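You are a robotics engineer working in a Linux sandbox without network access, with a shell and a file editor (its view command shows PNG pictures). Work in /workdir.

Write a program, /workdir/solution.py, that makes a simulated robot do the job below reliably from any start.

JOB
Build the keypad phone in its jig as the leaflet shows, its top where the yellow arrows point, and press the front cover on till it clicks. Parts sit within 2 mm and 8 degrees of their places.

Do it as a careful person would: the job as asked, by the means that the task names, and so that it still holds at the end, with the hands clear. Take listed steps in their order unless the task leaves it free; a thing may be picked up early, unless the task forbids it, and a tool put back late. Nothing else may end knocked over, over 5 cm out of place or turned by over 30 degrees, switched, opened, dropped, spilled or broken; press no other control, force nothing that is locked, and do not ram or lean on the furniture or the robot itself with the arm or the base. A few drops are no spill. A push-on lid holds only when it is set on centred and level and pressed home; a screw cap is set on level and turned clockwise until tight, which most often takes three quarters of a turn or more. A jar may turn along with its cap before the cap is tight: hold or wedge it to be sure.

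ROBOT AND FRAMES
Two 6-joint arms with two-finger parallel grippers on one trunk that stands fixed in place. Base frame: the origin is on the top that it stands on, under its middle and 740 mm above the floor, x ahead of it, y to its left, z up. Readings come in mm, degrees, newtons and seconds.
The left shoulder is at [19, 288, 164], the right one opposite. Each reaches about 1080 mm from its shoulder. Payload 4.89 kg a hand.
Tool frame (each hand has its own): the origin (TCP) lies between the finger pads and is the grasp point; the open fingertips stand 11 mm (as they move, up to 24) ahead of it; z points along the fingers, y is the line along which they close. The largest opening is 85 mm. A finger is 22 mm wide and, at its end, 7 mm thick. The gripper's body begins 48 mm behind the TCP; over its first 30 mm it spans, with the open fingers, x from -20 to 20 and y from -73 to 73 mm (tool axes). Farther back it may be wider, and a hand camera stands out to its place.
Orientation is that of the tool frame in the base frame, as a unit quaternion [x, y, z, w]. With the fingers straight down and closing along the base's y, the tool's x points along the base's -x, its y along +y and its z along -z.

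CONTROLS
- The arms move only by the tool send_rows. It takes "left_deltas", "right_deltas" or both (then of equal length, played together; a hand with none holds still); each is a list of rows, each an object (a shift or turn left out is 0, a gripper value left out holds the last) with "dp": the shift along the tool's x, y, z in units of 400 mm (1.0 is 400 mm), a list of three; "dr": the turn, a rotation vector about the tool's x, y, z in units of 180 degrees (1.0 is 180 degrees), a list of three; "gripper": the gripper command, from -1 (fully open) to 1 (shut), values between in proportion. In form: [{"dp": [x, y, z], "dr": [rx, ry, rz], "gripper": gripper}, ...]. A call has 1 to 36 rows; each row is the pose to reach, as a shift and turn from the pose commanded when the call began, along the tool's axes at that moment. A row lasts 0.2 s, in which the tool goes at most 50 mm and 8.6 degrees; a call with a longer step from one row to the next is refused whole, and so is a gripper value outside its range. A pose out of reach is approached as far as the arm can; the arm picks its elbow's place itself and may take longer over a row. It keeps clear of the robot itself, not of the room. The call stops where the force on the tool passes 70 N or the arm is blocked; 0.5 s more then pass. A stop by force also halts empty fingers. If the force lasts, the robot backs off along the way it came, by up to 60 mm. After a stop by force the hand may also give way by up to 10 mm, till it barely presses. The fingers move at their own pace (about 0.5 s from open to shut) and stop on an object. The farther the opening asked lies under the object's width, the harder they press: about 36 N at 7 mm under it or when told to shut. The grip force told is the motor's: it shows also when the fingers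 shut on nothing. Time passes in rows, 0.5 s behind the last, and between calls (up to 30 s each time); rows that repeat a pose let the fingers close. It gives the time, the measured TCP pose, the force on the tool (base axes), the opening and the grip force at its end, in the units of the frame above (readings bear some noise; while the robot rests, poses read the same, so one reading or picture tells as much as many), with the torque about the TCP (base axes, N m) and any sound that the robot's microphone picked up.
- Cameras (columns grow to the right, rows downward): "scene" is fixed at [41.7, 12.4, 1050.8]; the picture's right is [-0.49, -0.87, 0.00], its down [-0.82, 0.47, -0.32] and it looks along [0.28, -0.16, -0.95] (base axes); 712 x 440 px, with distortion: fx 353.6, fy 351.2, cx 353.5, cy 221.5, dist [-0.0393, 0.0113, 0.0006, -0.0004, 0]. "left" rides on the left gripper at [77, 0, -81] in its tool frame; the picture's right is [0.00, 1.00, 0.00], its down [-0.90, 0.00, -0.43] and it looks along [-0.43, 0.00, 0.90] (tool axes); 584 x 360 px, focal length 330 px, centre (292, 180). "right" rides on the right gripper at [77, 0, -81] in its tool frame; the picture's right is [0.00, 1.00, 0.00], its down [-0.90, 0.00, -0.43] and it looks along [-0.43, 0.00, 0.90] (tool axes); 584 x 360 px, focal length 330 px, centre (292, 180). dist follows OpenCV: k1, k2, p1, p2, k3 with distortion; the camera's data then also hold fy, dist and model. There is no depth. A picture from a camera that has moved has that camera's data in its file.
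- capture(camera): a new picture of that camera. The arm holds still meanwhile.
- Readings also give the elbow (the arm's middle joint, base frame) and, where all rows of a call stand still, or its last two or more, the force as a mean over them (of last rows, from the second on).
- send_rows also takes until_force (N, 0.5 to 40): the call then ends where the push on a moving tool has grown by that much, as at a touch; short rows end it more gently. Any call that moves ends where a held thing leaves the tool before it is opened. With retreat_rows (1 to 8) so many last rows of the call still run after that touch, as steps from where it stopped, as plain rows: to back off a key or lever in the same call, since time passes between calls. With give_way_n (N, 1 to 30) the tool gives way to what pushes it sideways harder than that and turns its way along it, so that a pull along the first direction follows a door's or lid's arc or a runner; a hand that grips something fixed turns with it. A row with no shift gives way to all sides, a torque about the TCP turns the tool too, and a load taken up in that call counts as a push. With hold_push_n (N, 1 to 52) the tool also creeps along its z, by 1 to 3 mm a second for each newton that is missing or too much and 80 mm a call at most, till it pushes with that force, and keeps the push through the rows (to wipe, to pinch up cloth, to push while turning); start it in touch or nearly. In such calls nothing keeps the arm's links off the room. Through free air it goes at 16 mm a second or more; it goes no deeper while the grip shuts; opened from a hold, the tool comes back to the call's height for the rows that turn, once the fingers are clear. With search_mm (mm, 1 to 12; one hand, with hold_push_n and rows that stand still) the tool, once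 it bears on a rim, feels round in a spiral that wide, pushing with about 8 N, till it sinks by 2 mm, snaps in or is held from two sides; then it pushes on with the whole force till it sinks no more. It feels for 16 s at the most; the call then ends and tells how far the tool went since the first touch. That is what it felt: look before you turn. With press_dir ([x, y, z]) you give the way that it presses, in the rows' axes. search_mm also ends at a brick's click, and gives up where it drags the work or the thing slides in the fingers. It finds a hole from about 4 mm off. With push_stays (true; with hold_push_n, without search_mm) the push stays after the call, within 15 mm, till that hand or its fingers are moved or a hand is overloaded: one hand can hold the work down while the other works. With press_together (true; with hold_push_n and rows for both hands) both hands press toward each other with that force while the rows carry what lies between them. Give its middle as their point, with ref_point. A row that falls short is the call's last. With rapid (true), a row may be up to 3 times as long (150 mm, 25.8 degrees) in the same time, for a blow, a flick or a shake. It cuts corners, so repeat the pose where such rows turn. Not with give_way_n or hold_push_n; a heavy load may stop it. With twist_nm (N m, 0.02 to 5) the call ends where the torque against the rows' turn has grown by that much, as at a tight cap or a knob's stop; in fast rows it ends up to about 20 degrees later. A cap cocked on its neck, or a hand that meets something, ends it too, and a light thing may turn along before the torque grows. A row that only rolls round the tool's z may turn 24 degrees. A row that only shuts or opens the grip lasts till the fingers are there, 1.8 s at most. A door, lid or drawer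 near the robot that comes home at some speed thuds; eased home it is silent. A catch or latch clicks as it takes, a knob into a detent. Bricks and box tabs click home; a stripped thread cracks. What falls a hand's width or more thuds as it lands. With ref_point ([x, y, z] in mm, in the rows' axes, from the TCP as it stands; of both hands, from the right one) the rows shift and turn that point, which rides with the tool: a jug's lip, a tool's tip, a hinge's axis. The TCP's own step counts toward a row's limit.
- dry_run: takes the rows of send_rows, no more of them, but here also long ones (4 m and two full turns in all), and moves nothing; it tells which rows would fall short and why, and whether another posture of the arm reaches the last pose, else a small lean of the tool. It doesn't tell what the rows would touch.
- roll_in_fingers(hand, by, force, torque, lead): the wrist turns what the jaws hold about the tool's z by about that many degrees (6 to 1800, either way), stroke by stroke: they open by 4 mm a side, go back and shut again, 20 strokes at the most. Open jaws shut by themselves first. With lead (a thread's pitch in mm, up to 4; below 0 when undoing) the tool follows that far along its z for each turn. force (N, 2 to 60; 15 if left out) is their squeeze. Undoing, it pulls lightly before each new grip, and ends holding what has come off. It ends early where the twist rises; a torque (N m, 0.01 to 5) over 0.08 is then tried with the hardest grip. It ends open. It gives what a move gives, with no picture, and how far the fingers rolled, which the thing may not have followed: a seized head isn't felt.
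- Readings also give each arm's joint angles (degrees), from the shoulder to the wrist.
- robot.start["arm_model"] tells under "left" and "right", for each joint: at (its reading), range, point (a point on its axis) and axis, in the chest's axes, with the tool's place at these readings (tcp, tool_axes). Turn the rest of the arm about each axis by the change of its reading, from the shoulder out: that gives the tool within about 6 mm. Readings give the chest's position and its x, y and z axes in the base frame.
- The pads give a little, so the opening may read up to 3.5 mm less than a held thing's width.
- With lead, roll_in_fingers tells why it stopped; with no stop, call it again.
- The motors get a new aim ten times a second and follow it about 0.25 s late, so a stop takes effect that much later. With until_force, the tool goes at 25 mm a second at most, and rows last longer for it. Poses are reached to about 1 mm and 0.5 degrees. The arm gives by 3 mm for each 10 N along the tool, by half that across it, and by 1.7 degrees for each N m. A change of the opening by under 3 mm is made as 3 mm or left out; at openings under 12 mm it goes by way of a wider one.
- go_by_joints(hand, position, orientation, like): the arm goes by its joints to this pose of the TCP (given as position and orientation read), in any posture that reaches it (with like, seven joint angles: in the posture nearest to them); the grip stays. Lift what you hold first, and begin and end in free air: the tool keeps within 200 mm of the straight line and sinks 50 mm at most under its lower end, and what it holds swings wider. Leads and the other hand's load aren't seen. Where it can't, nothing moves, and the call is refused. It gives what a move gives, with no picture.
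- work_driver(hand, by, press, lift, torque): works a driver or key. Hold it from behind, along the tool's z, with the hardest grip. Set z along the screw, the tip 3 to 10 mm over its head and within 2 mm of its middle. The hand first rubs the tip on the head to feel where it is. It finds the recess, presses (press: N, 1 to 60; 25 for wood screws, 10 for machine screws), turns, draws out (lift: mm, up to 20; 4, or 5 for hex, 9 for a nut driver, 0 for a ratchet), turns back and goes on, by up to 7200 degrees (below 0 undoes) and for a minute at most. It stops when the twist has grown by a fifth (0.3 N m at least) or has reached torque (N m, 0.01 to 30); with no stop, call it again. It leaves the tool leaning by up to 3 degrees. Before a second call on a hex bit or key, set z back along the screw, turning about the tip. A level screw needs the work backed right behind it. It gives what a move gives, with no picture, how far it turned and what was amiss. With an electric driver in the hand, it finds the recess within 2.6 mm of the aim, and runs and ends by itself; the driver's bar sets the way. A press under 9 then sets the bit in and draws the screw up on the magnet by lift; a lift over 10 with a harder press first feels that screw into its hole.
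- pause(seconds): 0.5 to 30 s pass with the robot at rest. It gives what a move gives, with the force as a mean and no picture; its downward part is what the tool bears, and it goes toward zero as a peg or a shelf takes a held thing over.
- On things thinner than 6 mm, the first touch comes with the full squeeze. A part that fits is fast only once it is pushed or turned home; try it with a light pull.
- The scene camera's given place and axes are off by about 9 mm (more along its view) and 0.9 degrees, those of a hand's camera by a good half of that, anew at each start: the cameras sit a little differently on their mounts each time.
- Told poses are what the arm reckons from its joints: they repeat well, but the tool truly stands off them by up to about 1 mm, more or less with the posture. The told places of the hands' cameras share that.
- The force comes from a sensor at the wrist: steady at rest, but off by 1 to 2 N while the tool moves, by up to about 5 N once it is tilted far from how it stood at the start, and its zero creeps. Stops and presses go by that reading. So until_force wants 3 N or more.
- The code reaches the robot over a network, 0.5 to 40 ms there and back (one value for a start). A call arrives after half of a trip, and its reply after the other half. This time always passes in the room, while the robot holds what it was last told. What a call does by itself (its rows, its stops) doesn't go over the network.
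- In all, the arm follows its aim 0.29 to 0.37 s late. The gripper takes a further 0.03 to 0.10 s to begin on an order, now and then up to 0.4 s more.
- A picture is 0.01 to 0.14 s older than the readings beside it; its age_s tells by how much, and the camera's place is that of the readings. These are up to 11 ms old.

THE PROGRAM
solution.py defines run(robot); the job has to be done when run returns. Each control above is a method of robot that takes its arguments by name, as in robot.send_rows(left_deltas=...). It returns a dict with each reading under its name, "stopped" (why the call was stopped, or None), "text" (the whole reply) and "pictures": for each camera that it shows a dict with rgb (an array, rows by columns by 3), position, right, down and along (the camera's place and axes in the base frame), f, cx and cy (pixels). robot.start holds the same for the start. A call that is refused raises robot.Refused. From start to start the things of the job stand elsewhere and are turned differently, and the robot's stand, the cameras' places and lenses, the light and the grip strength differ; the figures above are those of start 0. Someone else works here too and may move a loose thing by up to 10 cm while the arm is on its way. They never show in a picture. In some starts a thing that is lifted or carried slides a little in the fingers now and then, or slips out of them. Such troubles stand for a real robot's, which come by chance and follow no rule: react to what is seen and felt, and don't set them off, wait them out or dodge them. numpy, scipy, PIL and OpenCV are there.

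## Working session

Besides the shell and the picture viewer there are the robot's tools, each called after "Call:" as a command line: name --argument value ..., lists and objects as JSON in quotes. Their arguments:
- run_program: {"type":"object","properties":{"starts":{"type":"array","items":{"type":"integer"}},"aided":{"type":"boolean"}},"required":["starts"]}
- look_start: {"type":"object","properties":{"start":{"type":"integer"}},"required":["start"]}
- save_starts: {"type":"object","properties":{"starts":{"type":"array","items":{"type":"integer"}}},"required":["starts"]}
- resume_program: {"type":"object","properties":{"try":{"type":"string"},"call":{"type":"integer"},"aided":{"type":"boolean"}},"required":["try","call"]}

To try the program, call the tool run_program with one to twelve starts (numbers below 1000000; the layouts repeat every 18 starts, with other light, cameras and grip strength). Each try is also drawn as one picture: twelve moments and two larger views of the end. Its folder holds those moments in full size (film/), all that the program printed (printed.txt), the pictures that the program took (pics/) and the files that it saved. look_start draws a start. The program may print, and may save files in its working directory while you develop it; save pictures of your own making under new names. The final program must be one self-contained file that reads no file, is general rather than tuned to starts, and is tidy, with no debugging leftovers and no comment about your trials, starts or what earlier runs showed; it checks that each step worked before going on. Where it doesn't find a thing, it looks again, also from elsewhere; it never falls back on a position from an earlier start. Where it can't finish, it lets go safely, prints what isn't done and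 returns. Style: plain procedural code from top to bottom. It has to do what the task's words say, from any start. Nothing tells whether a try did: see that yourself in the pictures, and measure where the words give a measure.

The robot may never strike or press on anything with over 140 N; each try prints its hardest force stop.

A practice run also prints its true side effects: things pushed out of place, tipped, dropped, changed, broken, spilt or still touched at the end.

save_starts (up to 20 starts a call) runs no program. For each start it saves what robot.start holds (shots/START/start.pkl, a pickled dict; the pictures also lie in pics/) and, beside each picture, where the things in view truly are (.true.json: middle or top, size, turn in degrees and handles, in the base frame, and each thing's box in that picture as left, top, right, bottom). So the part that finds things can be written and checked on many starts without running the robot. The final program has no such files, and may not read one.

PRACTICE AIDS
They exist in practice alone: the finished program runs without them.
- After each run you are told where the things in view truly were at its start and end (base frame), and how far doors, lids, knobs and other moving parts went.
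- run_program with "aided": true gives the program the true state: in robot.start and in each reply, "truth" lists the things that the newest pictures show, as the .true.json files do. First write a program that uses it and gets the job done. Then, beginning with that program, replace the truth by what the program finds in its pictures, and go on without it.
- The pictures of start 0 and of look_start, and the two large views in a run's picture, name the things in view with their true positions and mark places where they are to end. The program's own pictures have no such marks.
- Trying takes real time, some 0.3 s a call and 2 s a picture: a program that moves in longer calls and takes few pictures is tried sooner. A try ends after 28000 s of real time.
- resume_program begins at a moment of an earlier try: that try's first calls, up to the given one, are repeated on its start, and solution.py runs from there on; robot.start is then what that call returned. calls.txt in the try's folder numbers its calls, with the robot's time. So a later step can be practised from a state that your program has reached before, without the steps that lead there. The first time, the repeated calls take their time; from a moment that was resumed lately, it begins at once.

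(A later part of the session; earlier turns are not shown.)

```bash
cd /workdir && cat src/f_find.py src/g_handle.py src/h_job.py
```

```text
# ---------------------------------------------------------------- finding parts

surveys = {"left": [], "right": []}
placed = {"jig": np.eye(4)}
PEDESTAL = 13.0


def seat_of(hand, name):
    return jig_poses[hand] @ placed[PARTS[name]["rests_on"]] @ PARTS[name]["seat"]


def turned_like(name, pose, yaw):
    """Of the poses that look the same as this one, the one nearest to the yaw."""
    return pose @ frame(yaw=yaw + wrap(yaw_of(pose) - yaw, PARTS[name]["alike"]) - yaw_of(pose))


def is_large(name):
    return MODELS[name]["size"].max() > 100


def is_taken(hand, name, pose):
    """Whether a part can't lie at this pose: on the leaflet, under the table, in the jig's block or in a fitted part."""
    x, y, z = transform(np.linalg.inv(jig_poses[hand]), pose[:3, 3])
    in_block = abs(x) < 63 and abs(y) < 27 and z < BLOCK_TOP - 1.5
    fitted = [other for other in placed if other in PARTS and other != name and not is_large(other)]
    return x > 150 or not -3 < z < 45 or in_block or any(np.linalg.norm(placed[other][:3, 3] - (x, y, z)) < 4 for other in fitted)


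def best_fit(views, name, starts):
    """The pose that suits the views best, as (quality, pose). It is level unless a tilted one is clearly better."""
    model, tilt = MODELS[name], 4 if is_large(name) else 12

    def fit(start, freedom, handicap):
        pose = refine(views, model, start, freedom, (6, 4, 2.5, 1.5))
        return np.mean([quality(view, model, pose) for view in views]) - handicap, pose

    fits = [fit(start, LEVEL, 0) for start in starts]
    if is_large(name) or max(score for score, _ in fits) < 0.6:
        leans = (0, 0), (tilt, 0), (-tilt, 0), (0, tilt), (0, -tilt)
        fits += [fit(nudge(start, [0, 0, 0, *lean, 0]), FREE, 0.06) for start in starts for lean in leans]
    return max(fits, key=lambda hit: hit[0])


def examine(robot, hand, name, guess):
    """The part's pose from two close views around the guess, or None if it isn't there."""
    model, part = MODELS[name], PARTS[name]
    views, poses, misses = [], [], 0
    stands = [(turn, back, aside) for turn in (0, 180, 90, 270) for back in (0, 50) for aside in (35, -35)]
    for turn, back, aside in stands:
        middle = frame(*guess[:2, 3], max(guess[2, 3] + part["height"] + 45, 68), yaw_of(guess) + part["grip_yaw"] + turn)
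        stand = middle @ frame(-back, aside)
        if views and np.linalg.norm((stand @ mounts[hand] - camera_of(views[0]))[:2, 3]) < 45:
            continue
        view = look_from(robot, hand, stand)
        if view is None:
            continue
        hits = sightings(view, model, guess[2, 3], guess[:3, 3], 25)
        if hits and hits[0][0] > 0.25:
            views.append(view)
            poses.append(hits[0][1])
        else:
            misses += 1
        if len(views) == 2 or misses == 2:
            break
    if len(views) < 2:
        return None

    # The two sight lines to the part meet at its true height.
    centre = np.average(model["points"], axis=0, weights=model["weights"])
    eyes = [camera_of(view)[:3, 3] for view in views]
    rays = [transform(pose, centre) - eye for pose, eye in zip(poses, eyes)]
    depths = np.linalg.lstsq(np.c_[rays[0], -rays[1]], eyes[1] - eyes[0], rcond=None)[0]
    yaws = [yaw_of(turned_like(name, pose, yaw_of(guess))) for pose in poses]
    yaws = yaws[:1] if abs(wrap(yaws[1] - yaws[0])) < 5 else yaws
    score, pose = best_fit(views, name, [frame(*eyes[0] + depths[0] * rays[0], yaw) @ frame(*-centre) for yaw in yaws])
    return None if score < 0.45 or is_taken(hand, name, pose) else turned_like(name, pose, yaw_of(guess))


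def guesses(name, views, feet):
    """Places in the views that may be the part lying at one of these heights, as (hand, pose), the most likely first."""
    hits = []
    for view in views:
        for foot in feet:
            for score, pose in sightings(view, MODELS[name], foot):
                if pose[0, 3] < jig_poses[view["hand"]][0, 3] + 150 and score > 0.3:
                    hits.append((score, view["hand"], frame(*pose[:3, 3], yaw_of(pose))))
                    if score > 0.8:
                        yield hits[-1][1:]
    for _, hand, pose in sorted(hits, key=lambda hit: -hit[0]):
        yield hand, pose


def follow_up(robot, name, views, feet):
    """Examines the likeliest places in the views. Returns the part's pose as the working hand sees it, or None."""
    tried = []
    for hand, guess in guesses(name, views, feet):
        if len(tried) < 3 and all(np.linalg.norm(guess[:2, 3] - place) > 15 for place in tried):
            tried.append(guess[:2, 3])
            use_hand(robot, hand)
            pose = examine(robot, hand, name, turned_like(name, guess, working["kit_yaw"]))
            if pose is not None:
                return pose
    return None


def look_around(robot, name, place):
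    """Searches near a place where the part has been, at any height."""
    hand = working["hand"]
    stands = [frame(*place[:2], 95, yaw) @ frame(0, aside) for yaw, aside in ((0, 30), (0, -30), (-SIDE[hand] * 90, 0))]
    views = [look_from(robot, hand, stand) for stand in stands]
    return follow_up(robot, name, [view for view in views if view], (3, PEDESTAL, 25))


def find(robot, name):
    """The part's pose as the working hand sees it: by the old surveys, else by new ones, else around the jig."""
    hands = sorted(SIDE, key=lambda hand: hand != working["hand"])
    pose = follow_up(robot, name, surveys[hands[0]] + surveys[hands[1]], [5 if name == "front cover" else PEDESTAL])
    for hand in sorted(SIDE, key=lambda hand: hand != working["hand"]):
        if pose is None:
            use_hand(robot, hand)
            surveys[hand] = survey(robot, hand, -SIDE[hand])
            pose = follow_up(robot, name, surveys[hand], (3, PEDESTAL))
    for ahead in (0, -110, 70):
        if pose is None:
            pose = look_around(robot, name, jig_poses[working["hand"]][:3, 3] + (ahead, 0, 0))
    if pose is None:
        raise Trouble(f"the {name} was not found")
    return pose


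# ---------------------------------------------------------------- handling parts

def width_of(name, grip):
    return MODELS[name]["size"][0 if grip[0] % 180 else 1]


def is_direct(name, grip):
    """Whether the part can be seated with this grip."""
    return grip[1] == 0 and (grip[0] - PARTS[name]["grip_yaw"]) % 180 == 0


def fingers_at(place, grip, opening):
    """The hand's pose with its fingertips at this place; of a leaning hand, the pads' lower corners."""
    yaw, lean = grip
    return nudge(frame(*place, yaw), [0, 0, 0, 0, lean, 0]) @ frame(-11 * np.sign(lean), 0, tip_length(opening))


def gripping(name, grip):
    """The hand's pose in the part's frame for a grip, which is a yaw and a lean."""
    part = PARTS[name]
    at, depth = part["grip_at"], part["depth"]
    if not is_direct(name, grip):
        at, depth = (0, 0), max(min(part["height"] - 0.5, 4.5), depth)
    return fingers_at((*at, part["height"] - depth), grip, width_of(name, grip) - 1)


def reach_for(robot, hand, name, pose, crosswise):
    """Brings the hand over the part for the most upright grip that the arm can reach, and returns that grip."""
    turns = (90, 270, 0, 180) if crosswise else (0, 180, 90, 270)
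    grips = [(PARTS[name]["grip_yaw"] + turn, lean) for lean in (0, 15, -15, 30, 45, -30) for turn in turns]
    for grip in sorted(grips, key=lambda grip: near_leaflet(pose @ gripping(name, grip), width_of(name, grip) + 9)):
        if width_of(name, grip) < 70 and go_over(robot, hand, pose @ gripping(name, grip), feeling(name, grip)[1]):
            return grip
    raise Trouble(f"the {name} is out of reach")


def untilted(hand, goal):
    """The goal, but with the slight tilt that the hand has now: correcting that would shift the fingers."""
    pose = frame(yaw=wrap(yaw_of(goal) - yaw_of(hand_pose(hand)))) @ hand_pose(hand)
    pose[:3, 3] = goal[:3, 3]
    return pose


def off_side(hand, goal, amount, height):
    """A pose over the goal and a little to one side, round the arm's base."""
    out = goal[:2, 3] - arm_base(hand)
    aside = np.array([-out[1], out[0]]) / np.linalg.norm(out) * amount
    return shifted(goal, *aside, height) @ frame(yaw=-0.5 * amount)


def over(hand, goal):
    return hand_pose(hand)[2, 3] - goal[2, 3]


def lower(robot, hand, goal, clear):
    """Lines the hand up at the height clear over the goal, always from off_side so that the joints' play
    stays taken up, then comes straight down till it is there or touches something."""
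    for _ in range(5):
        way = off_side(hand, goal, 1.5, clear + 4), shifted(goal, z=clear)
        if not move(robot, hand, *[untilted(hand, pose) for pose in way], hold=2, until_force=5):
            return
        if np.linalg.norm((hand_pose(hand) - goal)[:2, 3]) < 0.3:
            break
    for _ in range(3):
        down = shifted(hand_pose(hand), z=-max(over(hand, goal), 0.6))
        if not move(robot, hand, down, pace=3, hold=2, until_force=5) or over(hand, goal) < 0.35:
            return


def set_jaws(robot, hand, opening):
    send(robot, hand, [hand_pose(hand)] * 3, opening)
    return readings[hand + "_opening"]


def rise(robot, hand, z, **options):
    return move(robot, hand, at_height(hand_pose(hand), max(z, hand_pose(hand)[2, 3])), **options)


def holds(hand, width):
    return readings[hand + "_opening"] > width - 2.5 and readings[hand + "_grasp_force"] > 5


def let_go(robot, hand):
    """Opens the jaws just enough, so as to touch nothing beside the part, and lifts the hand."""
    set_jaws(robot, hand, readings[hand + "_opening"] + 3.3)
    rise(robot, hand, hand_pose(hand)[2, 3] + 12, pace=5)


def feeling(name, grip):
    """The hand's pose in the part's frame, and its opening, with both fingertips on the part's top."""
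    opening = width_of(name, grip) - 12 if width_of(name, grip) > 20 else 0
    at = PARTS[name]["feel_at"] if is_direct(name, grip) else (0, 0)
    return fingers_at((*at, PARTS[name]["height"]), grip, opening), opening


def feel_top(robot, hand, name, pose, grip):
    """Sets the fingertips on the part. Returns how much higher it lies than the pose says, or None if none is met."""
    tips, opening = feeling(name, grip)
    goal = pose @ tips
    if np.abs(step_between(hand_pose(hand), goal) * [1, 1, 0, 1, 1, 1]).max() > 12:
        go_over(robot, hand, shifted(goal, z=12), opening)
    if (move(robot, hand, shifted(goal, z=10), opening=opening, hold=3, until_force=8)
            and move(robot, hand, untilted(hand, shifted(goal, z=4)), pace=3, hold=1, until_force=5)):
        if move(robot, hand, at_height(hand_pose(hand), goal[2, 3] - 4.5), pace=0.8, until_force=4):
            return None
    return over(hand, goal)


def pick(robot, hand, name, pose, grip):
    """Takes hold of the part. Returns its pose in the hand's frame, or None if it wasn't caught."""
    model, width = MODELS[name], width_of(name, grip)
    higher = feel_top(robot, hand, name, pose, grip)
    if higher is None:
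        return None
    pose = shifted(pose, z=higher if higher < 2.5 else 0)
    rise(robot, hand, hand_pose(hand)[2, 3] + 6)
    move(robot, hand, off_side(hand, pose @ gripping(name, grip), 2.4, 14), opening=width + 9, hold=3)
    view = take_view(robot, hand)
    seen = refine([view], model, pose, FLAT, (6, 4, 2.5, 1.5))
    pose = turned_like(name, seen, yaw_of(pose))
    if quality(view, model, seen) < 0.3:
        return None
    # Where the fingers land on a neighbour, they try again nearer together and farther along the part.
    for along in (0, 7, -7):
        goal = pose @ gripping(name, grip) @ frame(along)
        lower(robot, hand, goal, 5)
        if over(hand, goal) < 1.2:
            break
        move(robot, hand, shifted(hand_pose(hand), z=7), opening=width + 5, hold=3)
    if over(hand, goal) > 1.2 or abs(set_jaws(robot, hand, width - 5) - width) > 2 or readings["stopped"]:
        let_go(robot, hand)
        return None
    # The pads square and centre the part; only its place along them is as it was seen.
    slip = step_between(goal, hand_pose(hand)) * [1, 0, 1, 0, 1, 0]
    return np.linalg.inv(nudge(gripping(name, grip) @ frame(along), slip))


def has_slid(name, held, before, after):
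    """Whether the held part shows at another place between the fingers in the second view than in the first."""
    model = MODELS[name]
    face = model["face"][in_sight(before, model, before["pose"] @ held, model["face"])]
    shading, looks = np.c_[face[:, :2], np.ones(len(face))], []
    for view, slides in ((before, np.zeros(1)), (after, np.arange(-5, 5.1, 0.25))):
        places = transform(view["pose"], transform(held, face) + np.outer(slides, [1, 0, 0])[:, None])
        look = log_colour(sample(cv2.GaussianBlur(view["rgb"], (0, 0), 0.6), project(view, places)))
        look -= 0.6 * look.mean(2, keepdims=True)
        look = (look - shading @ (np.linalg.pinv(shading) @ look)).reshape(len(slides), -1)
        looks.append(look / np.linalg.norm(look, axis=1, keepdims=True))
    match = looks[1] @ looks[0][0]
    working["slide"] = slides[match.argmax()], match.max()
    return abs(slides[match.argmax()]) > 0.8 or match.max() < 0.5


def carry(robot, hand, held, target, clearance):
    """Brings the held part over the target, its foot at the height clearance. Returns False if it was lost."""
    above = off_side(hand, target @ np.linalg.inv(held), 2.4, clearance - target[2, 3])
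    return rise(robot, hand, above[2, 3], pace=12) and move(robot, hand, above, pace=25, hold=2)


def set_down(robot, hand):
    """Lowers what the hand holds till it rests on something, and lets go."""
    move(robot, hand, at_height(hand_pose(hand), 15), pace=2, until_force=5)
    let_go(robot, hand)


def press_home(robot, hand, name, pose):
    """Presses lightly on the part and, if it lies high beside its seat, strokes it there. Returns whether it has sunk in."""
    seat, grip, proud = seat_of(hand, name), (PARTS[name]["grip_yaw"], 0), PARTS[name]["proud"]
    if abs(wrap(yaw_of(hand_pose(hand)) - yaw_of(seat) - grip[0])) > 135:
        grip = grip[0] + 180, 0
    pose = frame(*pose[:2, 3], seat[2, 3], yaw_of(pose))
    higher = feel_top(robot, hand, name, pose, grip)
    way = (seat - pose)[:2, 3]
    if higher is not None and 0.6 < higher - proud < 6 and way.any():
        beyond = shifted(seat @ feeling(name, grip)[0], *1.5 * way / np.linalg.norm(way))
        move(robot, hand, hand_pose(hand), hold=3, hold_push_n=3)
        move(robot, hand, untilted(hand, at_height(beyond, hand_pose(hand)[2, 3])), pace=0.5, hold=3, hold_push_n=3)
        rise(robot, hand, hand_pose(hand)[2, 3] + 6)
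        higher = feel_top(robot, hand, name, seat, grip)
    rise(robot, hand, hand_pose(hand)[2, 3] + 6)
    return higher is not None and -1.3 < higher < 0.7 + proud


# ---------------------------------------------------------------- the job

spares = {}


def look_at_support(robot, hand, name):
    """Measures anew where the part lies that this one goes onto; it has some play in its own seat."""
    support = PARTS[name]["rests_on"]
    if support == "jig" or name == "front cover":
        return
    seat = seat_of(hand, name)
    view = look_from(robot, hand, at_height(seat, 80) @ frame(yaw=PARTS[name]["grip_yaw"]))
    if view:
        pose = refine([view], MODELS[support], jig_poses[hand] @ placed[support], [1, 1, 0, 0, 0, 1], (3, 2, 1.5))
        placed[support] = np.linalg.inv(jig_poses[hand]) @ pose


def note_placed(hand, name, pose):
    part, size = PARTS[name], MODELS[name]["size"]
    pose = frame(*pose[:2, 3], seat_of(hand, name)[2, 3], yaw_of(pose))
    placed[name] = np.linalg.inv(jig_poses[hand]) @ pose
    if part["rests_on"] in MODELS:
        MODELS[part["rests_on"]]["solids"].append(transform(part["seat"], [[*-size / 2 - 1, -1], [*size / 2 + 1, part["height"]]]))


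def lies_near(hand, name, pose, distance, angle):
    error = step_between(seat_of(hand, name), turned_like(name, pose, yaw_of(seat_of(hand, name))))
    return np.linalg.norm(error[:2]) < distance and abs(error[5]) < angle


def put_in_seat(robot, hand, name, pose, crosswise):
    """Picks the part up and brings it to its seat. If the grip doesn't suit the seat or the part slides, it goes
    to a free place instead. Returns where it should be now, and whether that is its seat."""
    spare = spares.setdefault(name if is_large(name) else hand, pose)
    spares.setdefault(hand, spare)
    grip = reach_for(robot, hand, name, pose, crosswise)
    held = pick(robot, hand, name, pose, grip)
    if held is None:
        return pose, False
    first_view = take_view(robot, hand)
    seat = seat_of(hand, name)
    clearance = seat[2, 3] + 14
    upright = is_large(name) or tilt_of(pose) < 6
    centred = np.linalg.norm((held @ gripping(name, grip))[:2, 3]) < 3
    if is_direct(name, grip) and upright and centred:
        if carry(robot, hand, held, seat, clearance) and not has_slid(name, held, first_view, take_view(robot, hand)):
            lower(robot, hand, shifted(seat @ np.linalg.inv(held), z=-0.2), 5)
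            if holds(hand, width_of(name, grip)):
                let_go(robot, hand)
                return seat, True
    if holds(hand, width_of(name, grip)):
        if carry(robot, hand, held, frame(*spare[:3, 3], yaw_of(pose)), clearance) or holds(hand, width_of(name, grip)):
            set_down(robot, hand)
    below = hand_pose(hand) @ held
    over_jig = (np.abs(transform(np.linalg.inv(jig_poses[hand]), below[:3, 3])[:2]) < (68, 31)).all()
    return frame(*below[:2, 3], seat[2, 3] if over_jig else PEDESTAL, yaw_of(below)), False


def fit_part(robot, name):
    """Finds the part and sets it into its seat; whatever goes wrong on the way, it goes on from a new look."""
    look_at_support(robot, working["hand"], name)
    hand = working["hand"]
    pose = find(robot, name)
    if PARTS[name]["alike"] == 360:
        working["kit_yaw"] = yaw_of(pose)
    strokes = misses = 0
    for _ in range(16):
        if hand != working["hand"] or strokes:
            hand = working["hand"]
            look_at_support(robot, hand, name)
        if lies_near(hand, name, pose, 5, 20) and strokes < 2:
            guess, sunk = seat_of(hand, name), press_home(robot, hand, name, pose)
            strokes += 1
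        else:
            guess, in_seat = put_in_seat(robot, hand, name, pose, misses % 2)
            sunk = in_seat and press_home(robot, hand, name, guess)
            strokes, misses = 0, misses + 1 if guess is pose else 0
        pose = examine(robot, hand, name, guess)
        if sunk and pose is not None and lies_near(hand, name, pose, 1.9, 9):
            note_placed(hand, name, pose)
            return
        if pose is None:
            pose = look_around(robot, name, guess[:3, 3])
        if pose is None:
            pose = find(robot, name)
    raise Trouble(f"the {name} could not be seated")


def has_clicked():
    heard = " ".join(sounds)
    return max(heard.rfind("snap"), heard.rfind("click")) > heard.rfind("pop")


def press_cover(robot):
    """Presses on the cover's two long sides, beside the keys, ever harder till it clicks and stays down."""
    hand, name = working["hand"], "front cover"
    sounds.clear()
    for force in (14, 20, 27, 35, 45, None):
        higher = feel_top(robot, hand, name, seat_of(hand, name), (0, 0))
        home = has_clicked() and higher is not None and higher < 0.8
        if force and higher is not None and not home:
            move(robot, hand, hand_pose(hand), hold=12, hold_push_n=force)
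        rise(robot, hand, hand_pose(hand)[2, 3] + 8, pace=1)
        if home and has_clicked():
            return
    raise Trouble("the front cover did not click home")


def run(robot):
    readings.update(robot.start)
    working.update(hand=None, kit_yaw=0.0)
    try:
        jig = None
        for hand in SIDE:
            use_hand(robot, hand)
            calibrate(robot, hand, find_jig(robot, hand) if jig is None else jig)
            jig = jig_poses[hand]
            surveys[hand] = survey(robot, hand, -SIDE[hand])
        for name in PARTS:
            fit_part(robot, name)
        press_cover(robot)
        print("The phone is built and its cover has clicked home.")
    except (Trouble, robot.Refused) as trouble:
        print(f"Not finished: {trouble}. Still to be fitted: {[name for name in PARTS if name not in placed]}")
    hand = working["hand"]
    if hand:
        if holds(hand, 5):
            set_down(robot, hand)
        rise(robot, hand, 150)
```

```bash
cd /workdir && ls dev && cat dev/mk.sh dev/res.sh dev/dbg.py dev/off.py dev/p9.py dev/tl.py && cat dev/st.py && ls runs | tail -20
```

```text
_res.py
aid.py
ba.py
baL.py
cal0L.npy
cal0R.npy
dbg.py
e1.py
e2.py
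e3.py
e4.py
e5.py
geo.py
lib0.py
meas.py
mk.sh
mont.py
off.py
or1.py
or2.py
p9.py
res.sh
st.py
t.py
t10.py
t11.py
t12.py
t13.py
t14.py
t15.py
t16.py
t17.py
t18.py
t19.py
t2.py
t20.py
t21.py
t22.py
t3.py
t4.py
t5.py
t6.py
t7.py
t8.py
t9.py
tl.py
x1.py
x2.py
x3.py
xl.py
#!/bin/bash
# mk.sh [footer.py]: build solution.py from src (+ practice footer)
cd /workdir; cat src/[a-y]_*.py $@ > solution.py; python3 -c "import ast;ast.parse(open('solution.py').read())" && wc -l solution.py
#!/bin/bash
# res.sh RUN part [last part]: build a practice program that resumes before that part; prints the call number
cd /workdir
cat > dev/_res.py <<E

def run(robot):
    robot=_Proxy(robot); readings.update(robot.start)
    m,j,p,w,n,first,sol=pickle.load(open('/workdir/runs/$1/state_$2.pkl','rb'))
    for k in sol: MODELS[k]['solids']=sol[k]
    mounts.update(m); jig_poses.update(j); placed.update(p); working.update(w); spares.update(w.get('spares',{})); _CALLS[0]=n
    surveys.update(pickle.load(open('/workdir/runs/$1/surveys.pkl','rb')))
    names=list(PARTS); last='$3'.replace('_',' ')
    try:
        for name in names[names.index(first):names.index(last)+1 if last else None]: fit_part(robot,name)
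        if not last: press_cover(robot)
    except Trouble as e: print('TROUBLE',e)
    rise(robot,working['hand'],150)
E
dev/mk.sh dev/dbg.py $4 dev/_res.py
python3 -c "import pickle;print('call',pickle.load(open('/workdir/runs/$1/state_$2.pkl','rb'))[4])"


# ======== practice footer
import pickle
np.set_printoptions(precision=2,suppress=True,linewidth=200)
_LOG=open('log.txt','w'); _print=print
def print(*a,**k):
    _print(*a,file=_LOG,flush=True)
    if str(a[0]).startswith(('Not fin','The phone','TROUBLE','SUMMARY')): _print(*a)
_N=[0]; _TAG=['']; _CALLS=[0]; _TRUTH={}; _SEEN={}
TN={'rear shell':'rear shell','battery':'flat battery','loudspeaker':'round loudspeaker','camera':'square camera','torch':'torch lamp','headphone socket':'headphone socket','charging socket':'charging socket','motor':'vibration motor','main board':'main board','display':'display','earpiece':'earpiece','call key strip':'call key strip','keypad':'number keypad','front cover':'front cover'}
def _ps(T):
    if isinstance(T,np.ndarray) and T.shape==(4,4): return '<%.2f %.2f %.2f | %.1f t%.1f>'%(*T[:3,3],yaw_of(T),tilt_of(T))
    if isinstance(T,(tuple,list)): return '('+', '.join(_ps(t) for t in T)+')'
    if isinstance(T,float): return '%.2f'%T
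    return str(T)
def _tr(name):
    t=_TRUTH.get(TN.get(name))
    return '' if not t else f" TRUE {t['centre']} {wrap(t['yaw']+90):.0f} t{t['tilt']} z{t['foot_top_z']}"
class _Proxy:
    def __init__(s,r): s.r=r; s.start=r.start; s.Refused=r.Refused
    def __getattr__(s,k):
        def f(**kw):
            _CALLS[0]+=1
            r=getattr(s.r,k)(**kw)
            if k=='capture':
                hand=kw['camera']; _TRUTH.clear(); _TRUTH.update({t['name']:t for t in r.get('truth') or []}); _SEEN.update(_TRUTH)
                pickle.dump({'pic':r['pictures'][hand],'hand':hand,'r':{k:v for k,v in readings.items() if k not in('pictures','arm_model','text','truth')},'truth':r.get('truth'),'mount':mounts.get(hand)},open(f'v{_N[0]:03d}_{_TAG[0]}.pkl','wb')); _N[0]+=1
            elif k!='dry_run':
                _TRUTH.update({t['name']:t for t in r.get('truth') or []}); _SEEN.update(_TRUTH)
                extra={a:b for a,b in r.items() if a not in('text','pictures','truth','time','head pan, tilt') and b and not a.startswith(('stopped in','stops so')) and not a.startswith(('left_','right_','chest')) and 'allow a turn' not in a}
                if 'changed by as much' in str(extra.get('stopped')): extra.pop('stopped')
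                if extra: print(f'      ! call {_CALLS[0]}',{a:str(b)[:75] for a,b in extra.items()},_ps([np.array(r[h+'_position']) for h in SIDE if h+'_deltas' in kw]),[r[h+'_force'] for h in SIDE if h+'_deltas' in kw])
            return r
        return f
def _wrap(fn,show):
    f=globals()[fn]
    def g(*a,**k):
        old=_TAG[0]; name=next((x for x in a if isinstance(x,str) and x in PARTS),None)
        if fn not in('lower','carry','best_fit'): _TAG[0]=fn+('-'+name.replace(' ','_') if name else '')
        n0=_N[0]; r=f(*a,**k); _TAG[0]=old
        print(f'[{_CALLS[0]} v{n0}] {fn}',show(a,r),_tr(name) if name and _N[0]>n0 else '')
        return r
    globals()[fn]=g
_wrap('calibrate',lambda a,r:(a[1],_ps(jig_poses[a[1]]),mounts[a[1]][:3,3]-TOLD_MOUNT[:3,3]))
_wrap('survey',lambda a,r:(a[1],len(r)))
_wrap('examine',lambda a,r:f'{a[2]} guess {_ps(a[3])} -> {_ps(r)}')
_wrap('reach_for',lambda a,r:_ps(r))
_wrap('look_around',lambda a,r:_ps(r))
_wrap('set_down',lambda a,r:_ps(hand_pose(a[1])))
_wrap('best_fit',lambda a,r:_ps(r))
_wrap('pick',lambda a,r:f"{_ps(r)} opening {readings[a[1]+'_opening']} f {readings[a[1]+'_grasp_force']}")
_wrap('lower',lambda a,r:f"err {hand_pose(a[1])[:3,3]-a[2][:3,3]} yaw {wrap(yaw_of(hand_pose(a[1]))-yaw_of(a[2])):.2f} F {readings[a[1]+'_force']}")
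_wrap('has_slid',lambda a,r:f"{r} {_ps(working['slide'])} opening {readings[a[2]['hand']+'_opening']} at {_ps(a[3]['pose']@a[1])}"+_tr(a[0]))
_wrap('feel_top',lambda a,r:f"{a[2]} {_ps(r)} F {readings[a[1]+'_force']}"+_tr(a[2]))
_wrap('press_home',lambda a,r:f"{a[2]} {r}")
_wrap('look_at_support',lambda a,r:_ps(placed[PARTS[a[2]]['rests_on']]))
_wrap('note_placed',lambda a,r:f"{a[1]} err {step_between(seat_of(a[0],a[1]),turned_like(a[1],a[2],0))}")
_refine=refine
def refine(views,model,pose,*a,**k):
    r=_refine(views,model,pose,*a,**k)
    if _TAG[0].startswith(('pick')):
        d=(np.linalg.inv(views[0]['pose'])@r-np.linalg.inv(views[0]['pose'])@pose)[:3,3]
        print('      refine: hand-frame shift',d[:2],'yaw %.1f'%step_between(pose,r)[5],'q %.2f'%quality(views[0],model,r))
    return r
_wrap('fit_part',lambda a,r:f'=========== {a[1]} done')
_wrap('press_cover',lambda a,r:'')
_fit=fit_part
def fit_part(robot,name):
    if not _SAVED: pickle.dump(surveys,open('surveys.pkl','wb')); _SAVED.append(1)
    pickle.dump((mounts,jig_poses,placed,{**working,'spares':spares},_CALLS[0],name,{k:m['solids'] for k,m in MODELS.items()}),open('state_'+name.replace(' ','_')+'.pkl','wb'))
    print(f'[{_CALLS[0]}] ----------- {name}')
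    _fit(robot,name)
_SAVED=[]
_run=run
def run(robot): _run(_Proxy(robot))

_lower=lower; _rng=np.random.default_rng(int(abs(readings.get('x',0))))
_OFF=[None]
def lower(robot,hand,goal,clear):
    if _OFF[0]:
        name=_OFF[0]; _OFF[0]=None
        rng=np.random.default_rng(int(abs(goal[0,3])*1000)); a=rng.uniform(0,6.283); r=rng.uniform(1.3,2.3)
        goal=shifted(goal,r*np.cos(a),r*np.sin(a)); print(f'      offset {name} {r*np.cos(a):.1f} {r*np.sin(a):.1f}')
    return _lower(robot,hand,goal,clear)
_hs=has_slid; _DONE=set()
def has_slid(name,*a):
    r=_hs(name,*a)
    if not r and name not in _DONE: _OFF[0]=name; _DONE.add(name)
    return r

def fit_part(robot,name):
    hand='right'
    move(robot,hand,at_height(hand_pose(hand),90),frame(150,220,90))
    for nm,(x,y) in (('loudspeaker',(120,318)),('motor',(180,321)),('camera',(122,273))):
      for yaw in range(0,360,30):
        out=[]
        for lean in (0,15,30,45,-15,-30,-45):
            goal=frame(x,y,13)@gripping(nm,(yaw,lean))
            poses=[hand_pose(hand)]
            for g in (at_height(goal,80),goal): poses+=line(hand,poses[-1],g)[::-6][::-1]
            r=robot.dry_run(**{hand+'_deltas':rows_for(hand,poses[1:])})
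            k=[a for a in r if 'short' in a]
            out.append('ok' if not k else 'X')
            if k and yaw in(0,90) and lean in(0,30) and nm=='loudspeaker': print(r['text'][:500])
        print(nm,yaw,out)
    raise Trouble('probe')
# offline helpers
import sys,glob,pickle,time,types
import numpy as np, cv2
np.set_printoptions(precision=2,suppress=True,linewidth=170)
src=''.join(open(f).read() for f in sorted(glob.glob('/workdir/src/[a-y]_*.py')))
M=types.ModuleType('M'); exec(compile(src,'sol','exec'),M.__dict__)
def oldview(f,hand):
    d=pickle.load(open(f,'rb')); r=d['r']
    return M.make_view(hand,d['pic'],r[hand+'_position'],r[hand+'_opening'])
def draw(view,items,sc=2,boxes=(),crop=None):
    im=cv2.resize(np.clip(view['rgb'],0,255).astype(np.uint8)[:,:,::-1],None,fx=sc,fy=sc,interpolation=cv2.INTER_CUBIC).copy()
    cs,_=cv2.findContours(cv2.resize(view['free'],None,fx=sc,fy=sc,interpolation=cv2.INTER_NEAREST),cv2.RETR_LIST,cv2.CHAIN_APPROX_NONE)
    cv2.drawContours(im,cs,-1,(255,0,255),1)
    for model,pose in items:
        e=M.find_edges(view,model,pose,1.5)
        px=(M.project(view,M.transform(pose,model['points']))+.5)*sc-.5
        for p,s,f,o in zip(px,e['seen'],e['found'],e['offset']):
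            if s and abs(p).max()<1e4: cv2.circle(im,tuple(np.round(p).astype(int).tolist()),1,(0,255,0) if f and abs(o)<1 else (0,0,255),-1)
    if crop is not None:
        c=((M.project(view,crop[0])+.5)*sc).astype(int); w=crop[1]
        im=cv2.getRectSubPix(im,(w,w),(float(c[0]),float(c[1])))
    return im[::-1,::-1].copy()
def grid(ims,cols):
    ims=list(ims)
    while len(ims)%cols: ims.append(ims[0]*0)
    return np.vstack([np.hstack(ims[i:i+cols]) for i in range(0,len(ims),cols)])
def ps(T): return np.r_[T[:3,3],M.yaw_of(T),M.tilt_of(T)]
TN={'rear shell':'rear shell','battery':'flat battery','loudspeaker':'round loudspeaker','camera':'square camera','torch':'torch lamp','headphone socket':'headphone socket','charging socket':'charging socket','motor':'vibration motor','main board':'main board','display':'display','earpiece':'earpiece','call key strip':'call key strip','keypad':'number keypad','front cover':'front cover'}
def loadview(f,mount=None):
    d=pickle.load(open(f,'rb')); h=d['hand']; r=d['r']
    if mount is not None: M.mounts[h]=mount
    elif d['mount'] is not None: M.mounts[h]=d['mount']
    else: M.mounts.pop(h,None)
    v=M.make_view(h,d['pic'],r[h+'_position'],r[h+'_opening']); v['truth']=d['truth']; v['r']=r
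    return v
def truths(run):
    T={}
    for f in sorted(glob.glob(run+'/v*.pkl')):
        for t in pickle.load(open(f,'rb'))['truth'] or []: T.setdefault(t['name'],t)
    return T
# statistics over logs: st.py 'runs/022*'
import sys,glob,re,collections,numpy as np
np.set_printoptions(precision=2,suppress=True,linewidth=200)
F=collections.defaultdict(list);P=collections.defaultdict(list);S=collections.defaultdict(list);E=collections.defaultdict(list);Q=collections.defaultdict(list)
for run in sorted(glob.glob(sys.argv[1])):
    L=open(run+'/log.txt').read(); ev=[]
    for m in re.finditer(r'----------- (.*?)\n(.*?)(?=\[\d+\] -----------|\Z)',L,re.S):
        n,b=m.groups(); seq=''; state='pick'
        for l in b.split('\n'):
            k=re.match(r'\[\d+ v\d+\] (\w+) (.*)',l)
            if 'left the tool' in l: seq+=' DROP'
            elif 'stopped' in l: seq+=' STOP'
            if 'refine:' in l: Q[n].append(float(l.split()[-1]))
            if not k: continue
            f,r=k.groups()
            if f=='feel_top':
                v=r[len(n)+1:].split()[0]
                if v!='None' and state in('pick','press'): (P if state=='pick' else F)[n].append(float(v))
                if state!='pick' and n!='front cover' and (v=='None' or abs(float(v))>0.7 or state=='again'): seq+=' h'+v
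                if state=='press': state='again'
                if n=='front cover' and state!='pick': seq+=' c'+v
            if f=='pick':
                state='press'
                if r.startswith('None'): seq+=' NOPICK'; state='pick'
            if f=='has_slid':
                x=re.match(r'(\w+) \((.*?), (.*?)\)',r); S[n].append((float(x[2]),float(x[3])))
                if x[1]=='True': seq+=f' SLID({x[2]},{float(x[3]):.2f})'
            if f=='examine' and '-> None' in r: seq+=' unseen'
            if f=='look_around': seq+=' around'
            if f=='set_down': seq+=' aside'
            if f=='survey': seq+=' survey'
            if f=='reach_for':
                state='pick'; seq+=' G' if r.split()[1]=='0)' else ' G'+r.split()[1]
            if f=='note_placed': E[n].append([float(x) for x in re.search(r'\[(.*?)\]',r)[1].split()])
        if seq.strip()!='G' and not re.fullmatch(r' G c\S+',seq): ev.append(n+':'+seq)
    print(run.split('/')[-1],'OK' if 'The phone is' in L else 'FAIL '+''.join(re.findall('(?:Not fin|TROUBLE).{0,60}',L)),'|',' | '.join(ev))
if len(sys.argv)>2:
    for n in S:
        f=np.array(F[n]); s=np.array(S[n]); e=np.array(E[n] or [[0]*6])
        print(f'{n:17s} pickz {np.mean(P[n]):+.2f}/{np.std(P[n]):.2f} q{min(Q[n]):.2f} seatz {np.median(f):+.2f} [{f.min():+.1f} {f.max():+.1f}] slide {np.abs(s[:,0]).max():.2f} ncc {s[:,1].min():.2f} err mean {e.mean(0)[[0,1,2,5]]} max {abs(e).max(0)[[0,1,2,5]]}')
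022_start17
022_start3
022_start6
023_start2
023_start4
023_start5
023_start7
023_start8
023_start9
024_start9
025_start2
025_start23
025_start27
025_start28
025_start30
025_start31
025_start32
025_start33
025_start34
025_start7
```

View /workdir/start0/pics/000_scene.png

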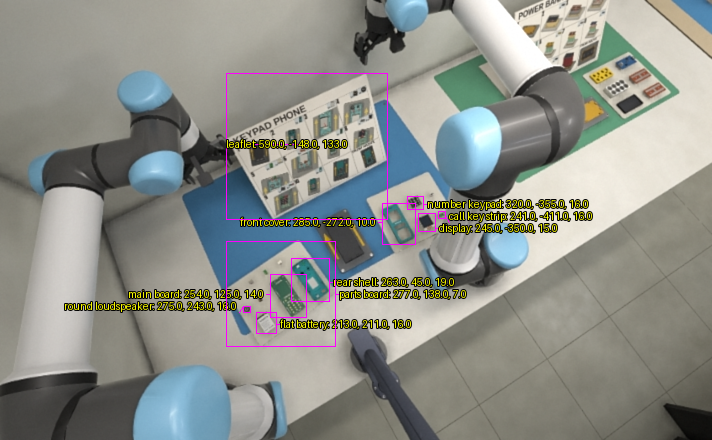

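```bash
cd /workdir && grep -h "!" runs/025*/log.txt | sed 's/.*call [0-9]* //' | cut -c1-110 | sort | uniq -c | sort -rn | head -30; python3 dev/st.py 'runs/025*' 1; grep -n "front cover" -A3 runs/025_start28/log.txt | tail -40 | cut -c1-220
```

```text
      9 {'right hand out of reach, approached as far as the arm can': "row 1 (row 1: the arm would meet the robot's bo
      2 {'right hand out of reach, approached as far as the arm can': "row 5 (row 5: the arm would meet the robot's bo
      2 {'right hand out of reach, approached as far as the arm can': "row 2 (row 2: the arm would meet the robot's bo
      1 {'stopped': 'stopped in row 9 (left hand): the held thing left the tool; the commanded p'} ([322.7 -49.8  59.9
      1 {'stopped': 'stopped in row 9 (left hand): the held thing left the tool; the commanded p'} ([321.1 -99.3  59.7
      1 {'stopped': 'stopped in row 9 (left hand): the held thing left the tool; the commanded p'} ([ 271.8 -191.2   6
      1 {'stopped': 'stopped in row 9 (left hand): the held thing left the tool; the commanded p', 'heard': 'pop'} ([2
      1 {'stopped': 'stopped in row 7 (right hand): the held thing left the tool; the commanded '} ([137.9  84.8  64.2
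      1 {'stopped': 'stopped in row 6 (right hand): the held thing left the tool; the commanded '} ([335.1 -81.4  62.6
      1 {'stopped': 'stopped in row 3 (left hand): the held thing left the tool; the commanded p'} ([322.6 -98.5  60.9
      1 {'stopped': 'stopped in row 3 (left hand): the held thing left the tool; the commanded p'} ([322.5 -99.6  64.8
      1 {'stopped': 'stopped in row 3 (left hand): the held thing left the tool; the commanded p'} ([320.8   0.3  65.2
      1 {'stopped': 'stopped in row 3 (left hand): the held thing left the tool; the commanded p'} ([320.3 -98.9  62.5
      1 {'stopped': 'stopped in row 3 (left hand): the held thing left the tool; the commanded p'} ([319.6 -98.6  65.5
      1 {'stopped': 'stopped in row 3 (left hand): the held thing left the tool; the commanded p'} ([272.2 -48.8  61.1
      1 {'stopped': 'stopped in row 3 (left hand): the held thing left the tool; the commanded p'} ([272.2 -48.1  57.7
      1 {'stopped': 'stopped in row 3 (left hand): the held thing left the tool; the commanded p'} ([271.8 -49.   64.5
      1 {'stopped': 'stopped in row 3 (left hand): the held thing left the tool; the commanded p'} ([270.7 -49.9  61. 
      1 {'stopped': 'stopped in row 3 (left hand): the held thing left the tool; the commanded p'} ([270.1 -49.   61.4
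      1 {'stopped': 'stopped in row 3 (left hand): the held thing left the tool; the commanded p'} ([ 234.9 -260.7   6
      1 {'stopped': 'stopped in row 3 (left hand): the held thing left the tool; the commanded p', 'heard': 'pop'} ([2
      1 {'stopped': 'stopped in row 2 (left hand): the held thing left the tool; the commanded p'} ([322.6 -98.4  67. 
      1 {'stopped': 'stopped in row 2 (left hand): the held thing left the tool; the commanded p'} ([321.6   0.6  66.9
      1 {'stopped': 'stopped in row 2 (left hand): the held thing left the tool; the commanded p'} ([320.5 -98.4  67.6
      1 {'stopped': 'stopped in row 2 (left hand): the held thing left the tool; the commanded p'} ([271.8 -49.2  66.8
      1 {'stopped': 'stopped in row 2 (left hand): the held thing left the tool; the commanded p', 'heard': 'pop'} ([2
      1 {'stopped': 'stopped in row 14 (right hand): the held thing left the tool; the commanded'} ([306.6   1.2  59.4
      1 {'stopped': 'stopped in row 12 (left hand): the force on the tool passed its limit at 70'} ([321.8  -0.7  58.4
      1 {'stopped': 'stopped in row 11 (left hand): the force on the tool passed its limit at 70'} ([ 323.1 -101.1   5
      1 {'stopped': 'stopped in row 10 (right hand): the held thing left the tool; the commanded'} ([264.   58.4  62.3
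025_start2 FAIL Not finished: the torch was not found. Still to be fitted: ['torch' | torch: G DROP NOPICK unseen unseen around unseen unseen unseen survey unseen unseen survey unseen unseen around unseen unseen unseen around unseen around
025_start23 OK | front cover: G c1.25 c1.35 c1.25 DROP c9.05 DROP c6.75 DROP c3.35 DROP c-0.05
025_start27 FAIL Not finished: the camera was not found. Still to be fitted: ['camer | battery: G-15) aside G | loudspeaker: G30) NOPICK STOP G30) aside G | camera: G SLID(-1.50,0.92) DROP unseen around unseen survey survey around around around
025_start28 OK | battery: G DROP h2.52 h0.32 | loudspeaker: G h1.07 h1.37 h-0.13 | front cover: G c1.55 c1.35 c1.45 DROP c9.05 DROP c7.35 STOP c0.35
025_start30 OK | loudspeaker: G h1.27 h1.57 h0.17 | headphone socket: G aside G | charging socket: unseen G aside G | motor: G aside G | front cover: G c1.25 c1.05 c1.05 DROP c8.75 DROP c6.65 DROP c3.65 c-0.75
025_start31 OK | front cover: G c1.55 c1.65 c1.65 c0.05
025_start32 OK | charging socket: unseen G | front cover: G c1.25 c1.25 c1.35 DROP c8.75 DROP c6.55 DROP c2.65 STOP c0.25
025_start33 OK | charging socket: unseen G | front cover: G c1.55 c1.35 DROP c0.35
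025_start34 OK | camera: G SLID(-1.50,0.96) DROP G DROP unseen around G G aside G | display: G DROP G NOPICK G aside G | call key strip: G DROP unseen around G | front cover: G SLID(-1.50,0.79) aside G c1.65 c1.75 DROP c0.55
025_start7 FAIL Not finished: the front cover did not click home. Still to be fitte | charging socket: unseen G | earpiece: G h0.77 h0.97 h0.67 | front cover: G c1.35 c1.35 DROP c0.35 DROP c8.95 DROP c6.75 DROP c3.35 DROP c2.95
rear shell        pickz +0.33/0.26 q0.74 seatz +0.15 [-0.1 +0.6] slide 0.00 ncc 0.96 err mean [ 0.15  0.04 -0.06  0.05] max [0.55 0.31 0.35 0.31]
battery           pickz +0.10/0.35 q0.90 seatz -0.08 [-0.2 +2.5] slide 0.00 ncc 0.98 err mean [ 0.11  0.06  0.27 -0.23] max [0.51 0.61 0.43 0.62]
loudspeaker       pickz -0.27/0.29 q0.93 seatz -0.03 [-0.3 +1.3] slide 0.00 ncc 0.99 err mean [-0.05  0.24 -0.03 -0.15] max [1.61 1.17 0.62 0.63]
camera            pickz +0.19/1.02 q0.70 seatz -0.13 [-0.5 +0.2] slide 1.50 ncc 0.92 err mean [-0.15 -0.04  0.18 -0.64] max [0.7  0.69 0.93 2.61]
torch             pickz -0.47/0.31 q0.65 seatz -0.13 [-0.3 +0.2] slide 0.00 ncc 0.86 err mean [ 0.16 -0.14  0.41 -0.39] max [0.79 0.6  1.02 1.68]
headphone socket  pickz -0.23/0.40 q0.68 seatz -0.18 [-0.3 +0.1] slide 0.25 ncc 0.91 err mean [-1.02 -0.16  0.51 -0.66] max [1.6  1.53 1.3  1.31]
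charging socket   pickz +0.50/0.52 q0.67 seatz -0.03 [-0.2 +0.2] slide 0.00 ncc 0.95 err mean [-0.25 -0.    0.08  1.03] max [1.19 0.98 0.48 2.55]
motor             pickz +0.22/0.34 q0.79 seatz -0.18 [-0.3 +0.4] slide 0.25 ncc 0.95 err mean [ 0.17  0.17 -0.13 -0.27] max [0.83 0.38 0.4  1.25]
main board        pickz -0.19/0.16 q0.74 seatz -0.19 [-0.4 +0.1] slide 0.00 ncc 0.92 err mean [ 0.14 -0.01 -0.14 -0.09] max [0.6  0.52 0.62 0.42]
display           pickz -0.13/0.31 q0.63 seatz -0.20 [-0.4 +0.2] slide 0.00 ncc 0.95 err mean [ 0.04 -0.17  0.2   0.03] max [0.43 0.56 0.57 0.43]
earpiece          pickz -0.28/0.36 q0.75 seatz -0.33 [-0.4 +0.8] slide 0.00 ncc 0.99 err mean [ 0.26  0.04 -0.02  0.59] max [1.02 0.61 1.39 1.56]
call key strip    pickz +0.47/0.56 q0.64 seatz -0.01 [-0.2 +0.2] slide 0.25 ncc 0.92 err mean [ 0.43 -0.14 -0.2   0.22] max [1.16 0.31 1.1  0.92]
keypad            pickz +0.04/0.20 q0.55 seatz -0.11 [-0.2 +0.2] slide 0.50 ncc 0.90 err mean [0.06 0.08 0.2  0.22] max [0.78 0.48 0.52 0.55]
front cover       pickz +0.27/0.25 q0.76 seatz +1.45 [+1.2 +1.6] slide 1.50 ncc 0.69 err mean [ 0.44 -0.32  1.23 -0.01] max [0.64 0.71 1.72 0.72]
234:[691] ----------- front cover
235-[691 v138] look_at_support <-0.52 0.40 22.00 | -0.1 t0.0> 
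236-[698 v140] best_fit (0.73, <325.90 -123.12 3.42 | -172.3 t4.4>) 
237:[698 v138] examine front cover guess <326.03 -123.21 3.80 | -172.3 t0.0> -> <325.90 -123.12 3.42 | -172.3 t4.4>  TRUE [326.0, -123.0, 9.0] -172 t5 z[0.0, 18.0]
238-[700 v140] reach_for (0, 0) 
239:[703 v140] feel_top front cover 0.52 F [-0.1, -0.3, 0.9] TRUE [326.0, -123.0, 9.0] -172 t4 z[0.0, 18.0] 
240-      refine: hand-frame shift [-0.14  0.13] yaw -0.0 q 0.76
241-[709 v141] lower err [ 0.38 -0.01 -0.07] yaw 0.08 F [-0.4, -1.0, 0.9] 
242-[710 v140] pick <0.38 0.00 -24.83 | 0.0 t0.0> opening 54.0 f 24.3  TRUE [326.0, -123.0, 9.0] -172 t5 z[0.0, 18.0]
--
245:[726 v143] feel_top front cover 1.55 F [0.0, -0.3, 0.9] TRUE [322.0, 0.0, 32.0] 0 t0 z[27.0, 37.0] 
246:[727 v143] press_home front cover True 
247-[733 v145] best_fit (0.85, <321.72 -0.11 26.60 | 0.1 t0.0>) 
248:[733 v143] examine front cover guess <321.61 0.41 25.30 | -0.2 t0.0> -> <321.72 -0.11 26.60 | 0.1 t0.0>  TRUE [322.0, 0.0, 32.0] 0 t0 z[27.0, 37.0]
249:[733 v145] note_placed front cover err [ 0.11 -0.52  1.3   0.    0.    0.26] 
250:[733 v138] fit_part =========== front cover done  TRUE [322.0, 0.0, 32.0] 0 t0 z[27.0, 37.0]
251:[738 v145] feel_top front cover 1.35 F [0.2, 0.3, 0.9] TRUE [322.0, 0.0, 32.0] 0 t0 z[27.0, 37.0] 
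252:[743 v145] feel_top front cover 1.45 F [0.3, 0.1, 1.0] TRUE [322.0, 0.0, 32.0] 0 t0 z[27.0, 37.0] 
253-      ! call 744 {'heard': 'snap'} ([322.2  -0.1  57.5]) [[-1.8, 1.5, 19.9]]
254-      ! call 746 {'stopped': 'stopped in row 2 (left hand): the held thing left the tool; the commanded p'} ([321.6   0.6  66.9]) [[-0.5, -0.5, -0.2]]
255:[746 v145] feel_top front cover 9.05 F [-0.5, -0.5, -0.2] TRUE [322.0, 0.0, 31.0] 0 t0 z[26.0, 36.0] 
256-      ! call 749 {'stopped': 'stopped in row 3 (left hand): the held thing left the tool; the commanded p'} ([320.8   0.3  65.2]) [[-0.5, -0.4, -0.1]]
257:[749 v145] feel_top front cover 7.35 F [-0.5, -0.4, -0.1] TRUE [322.0, 0.0, 31.0] 0 t0 z[26.0, 36.0] 
258-      ! call 750 {'stopped': 'stopped in row 12 (left hand): the force on the tool passed its limit at 70'} ([321.8  -0.7  58.4]) [[-1.1, -0.1, 3.6]]
259:[754 v145] feel_top front cover 0.35 F [-0.5, -0.1, 0.7] TRUE [322.0, -1.0, 31.0] 0 t0 z[26.0, 36.0] 
260-[755 v145] press_cover  
261-The phone is built and its cover has clicked home.
```

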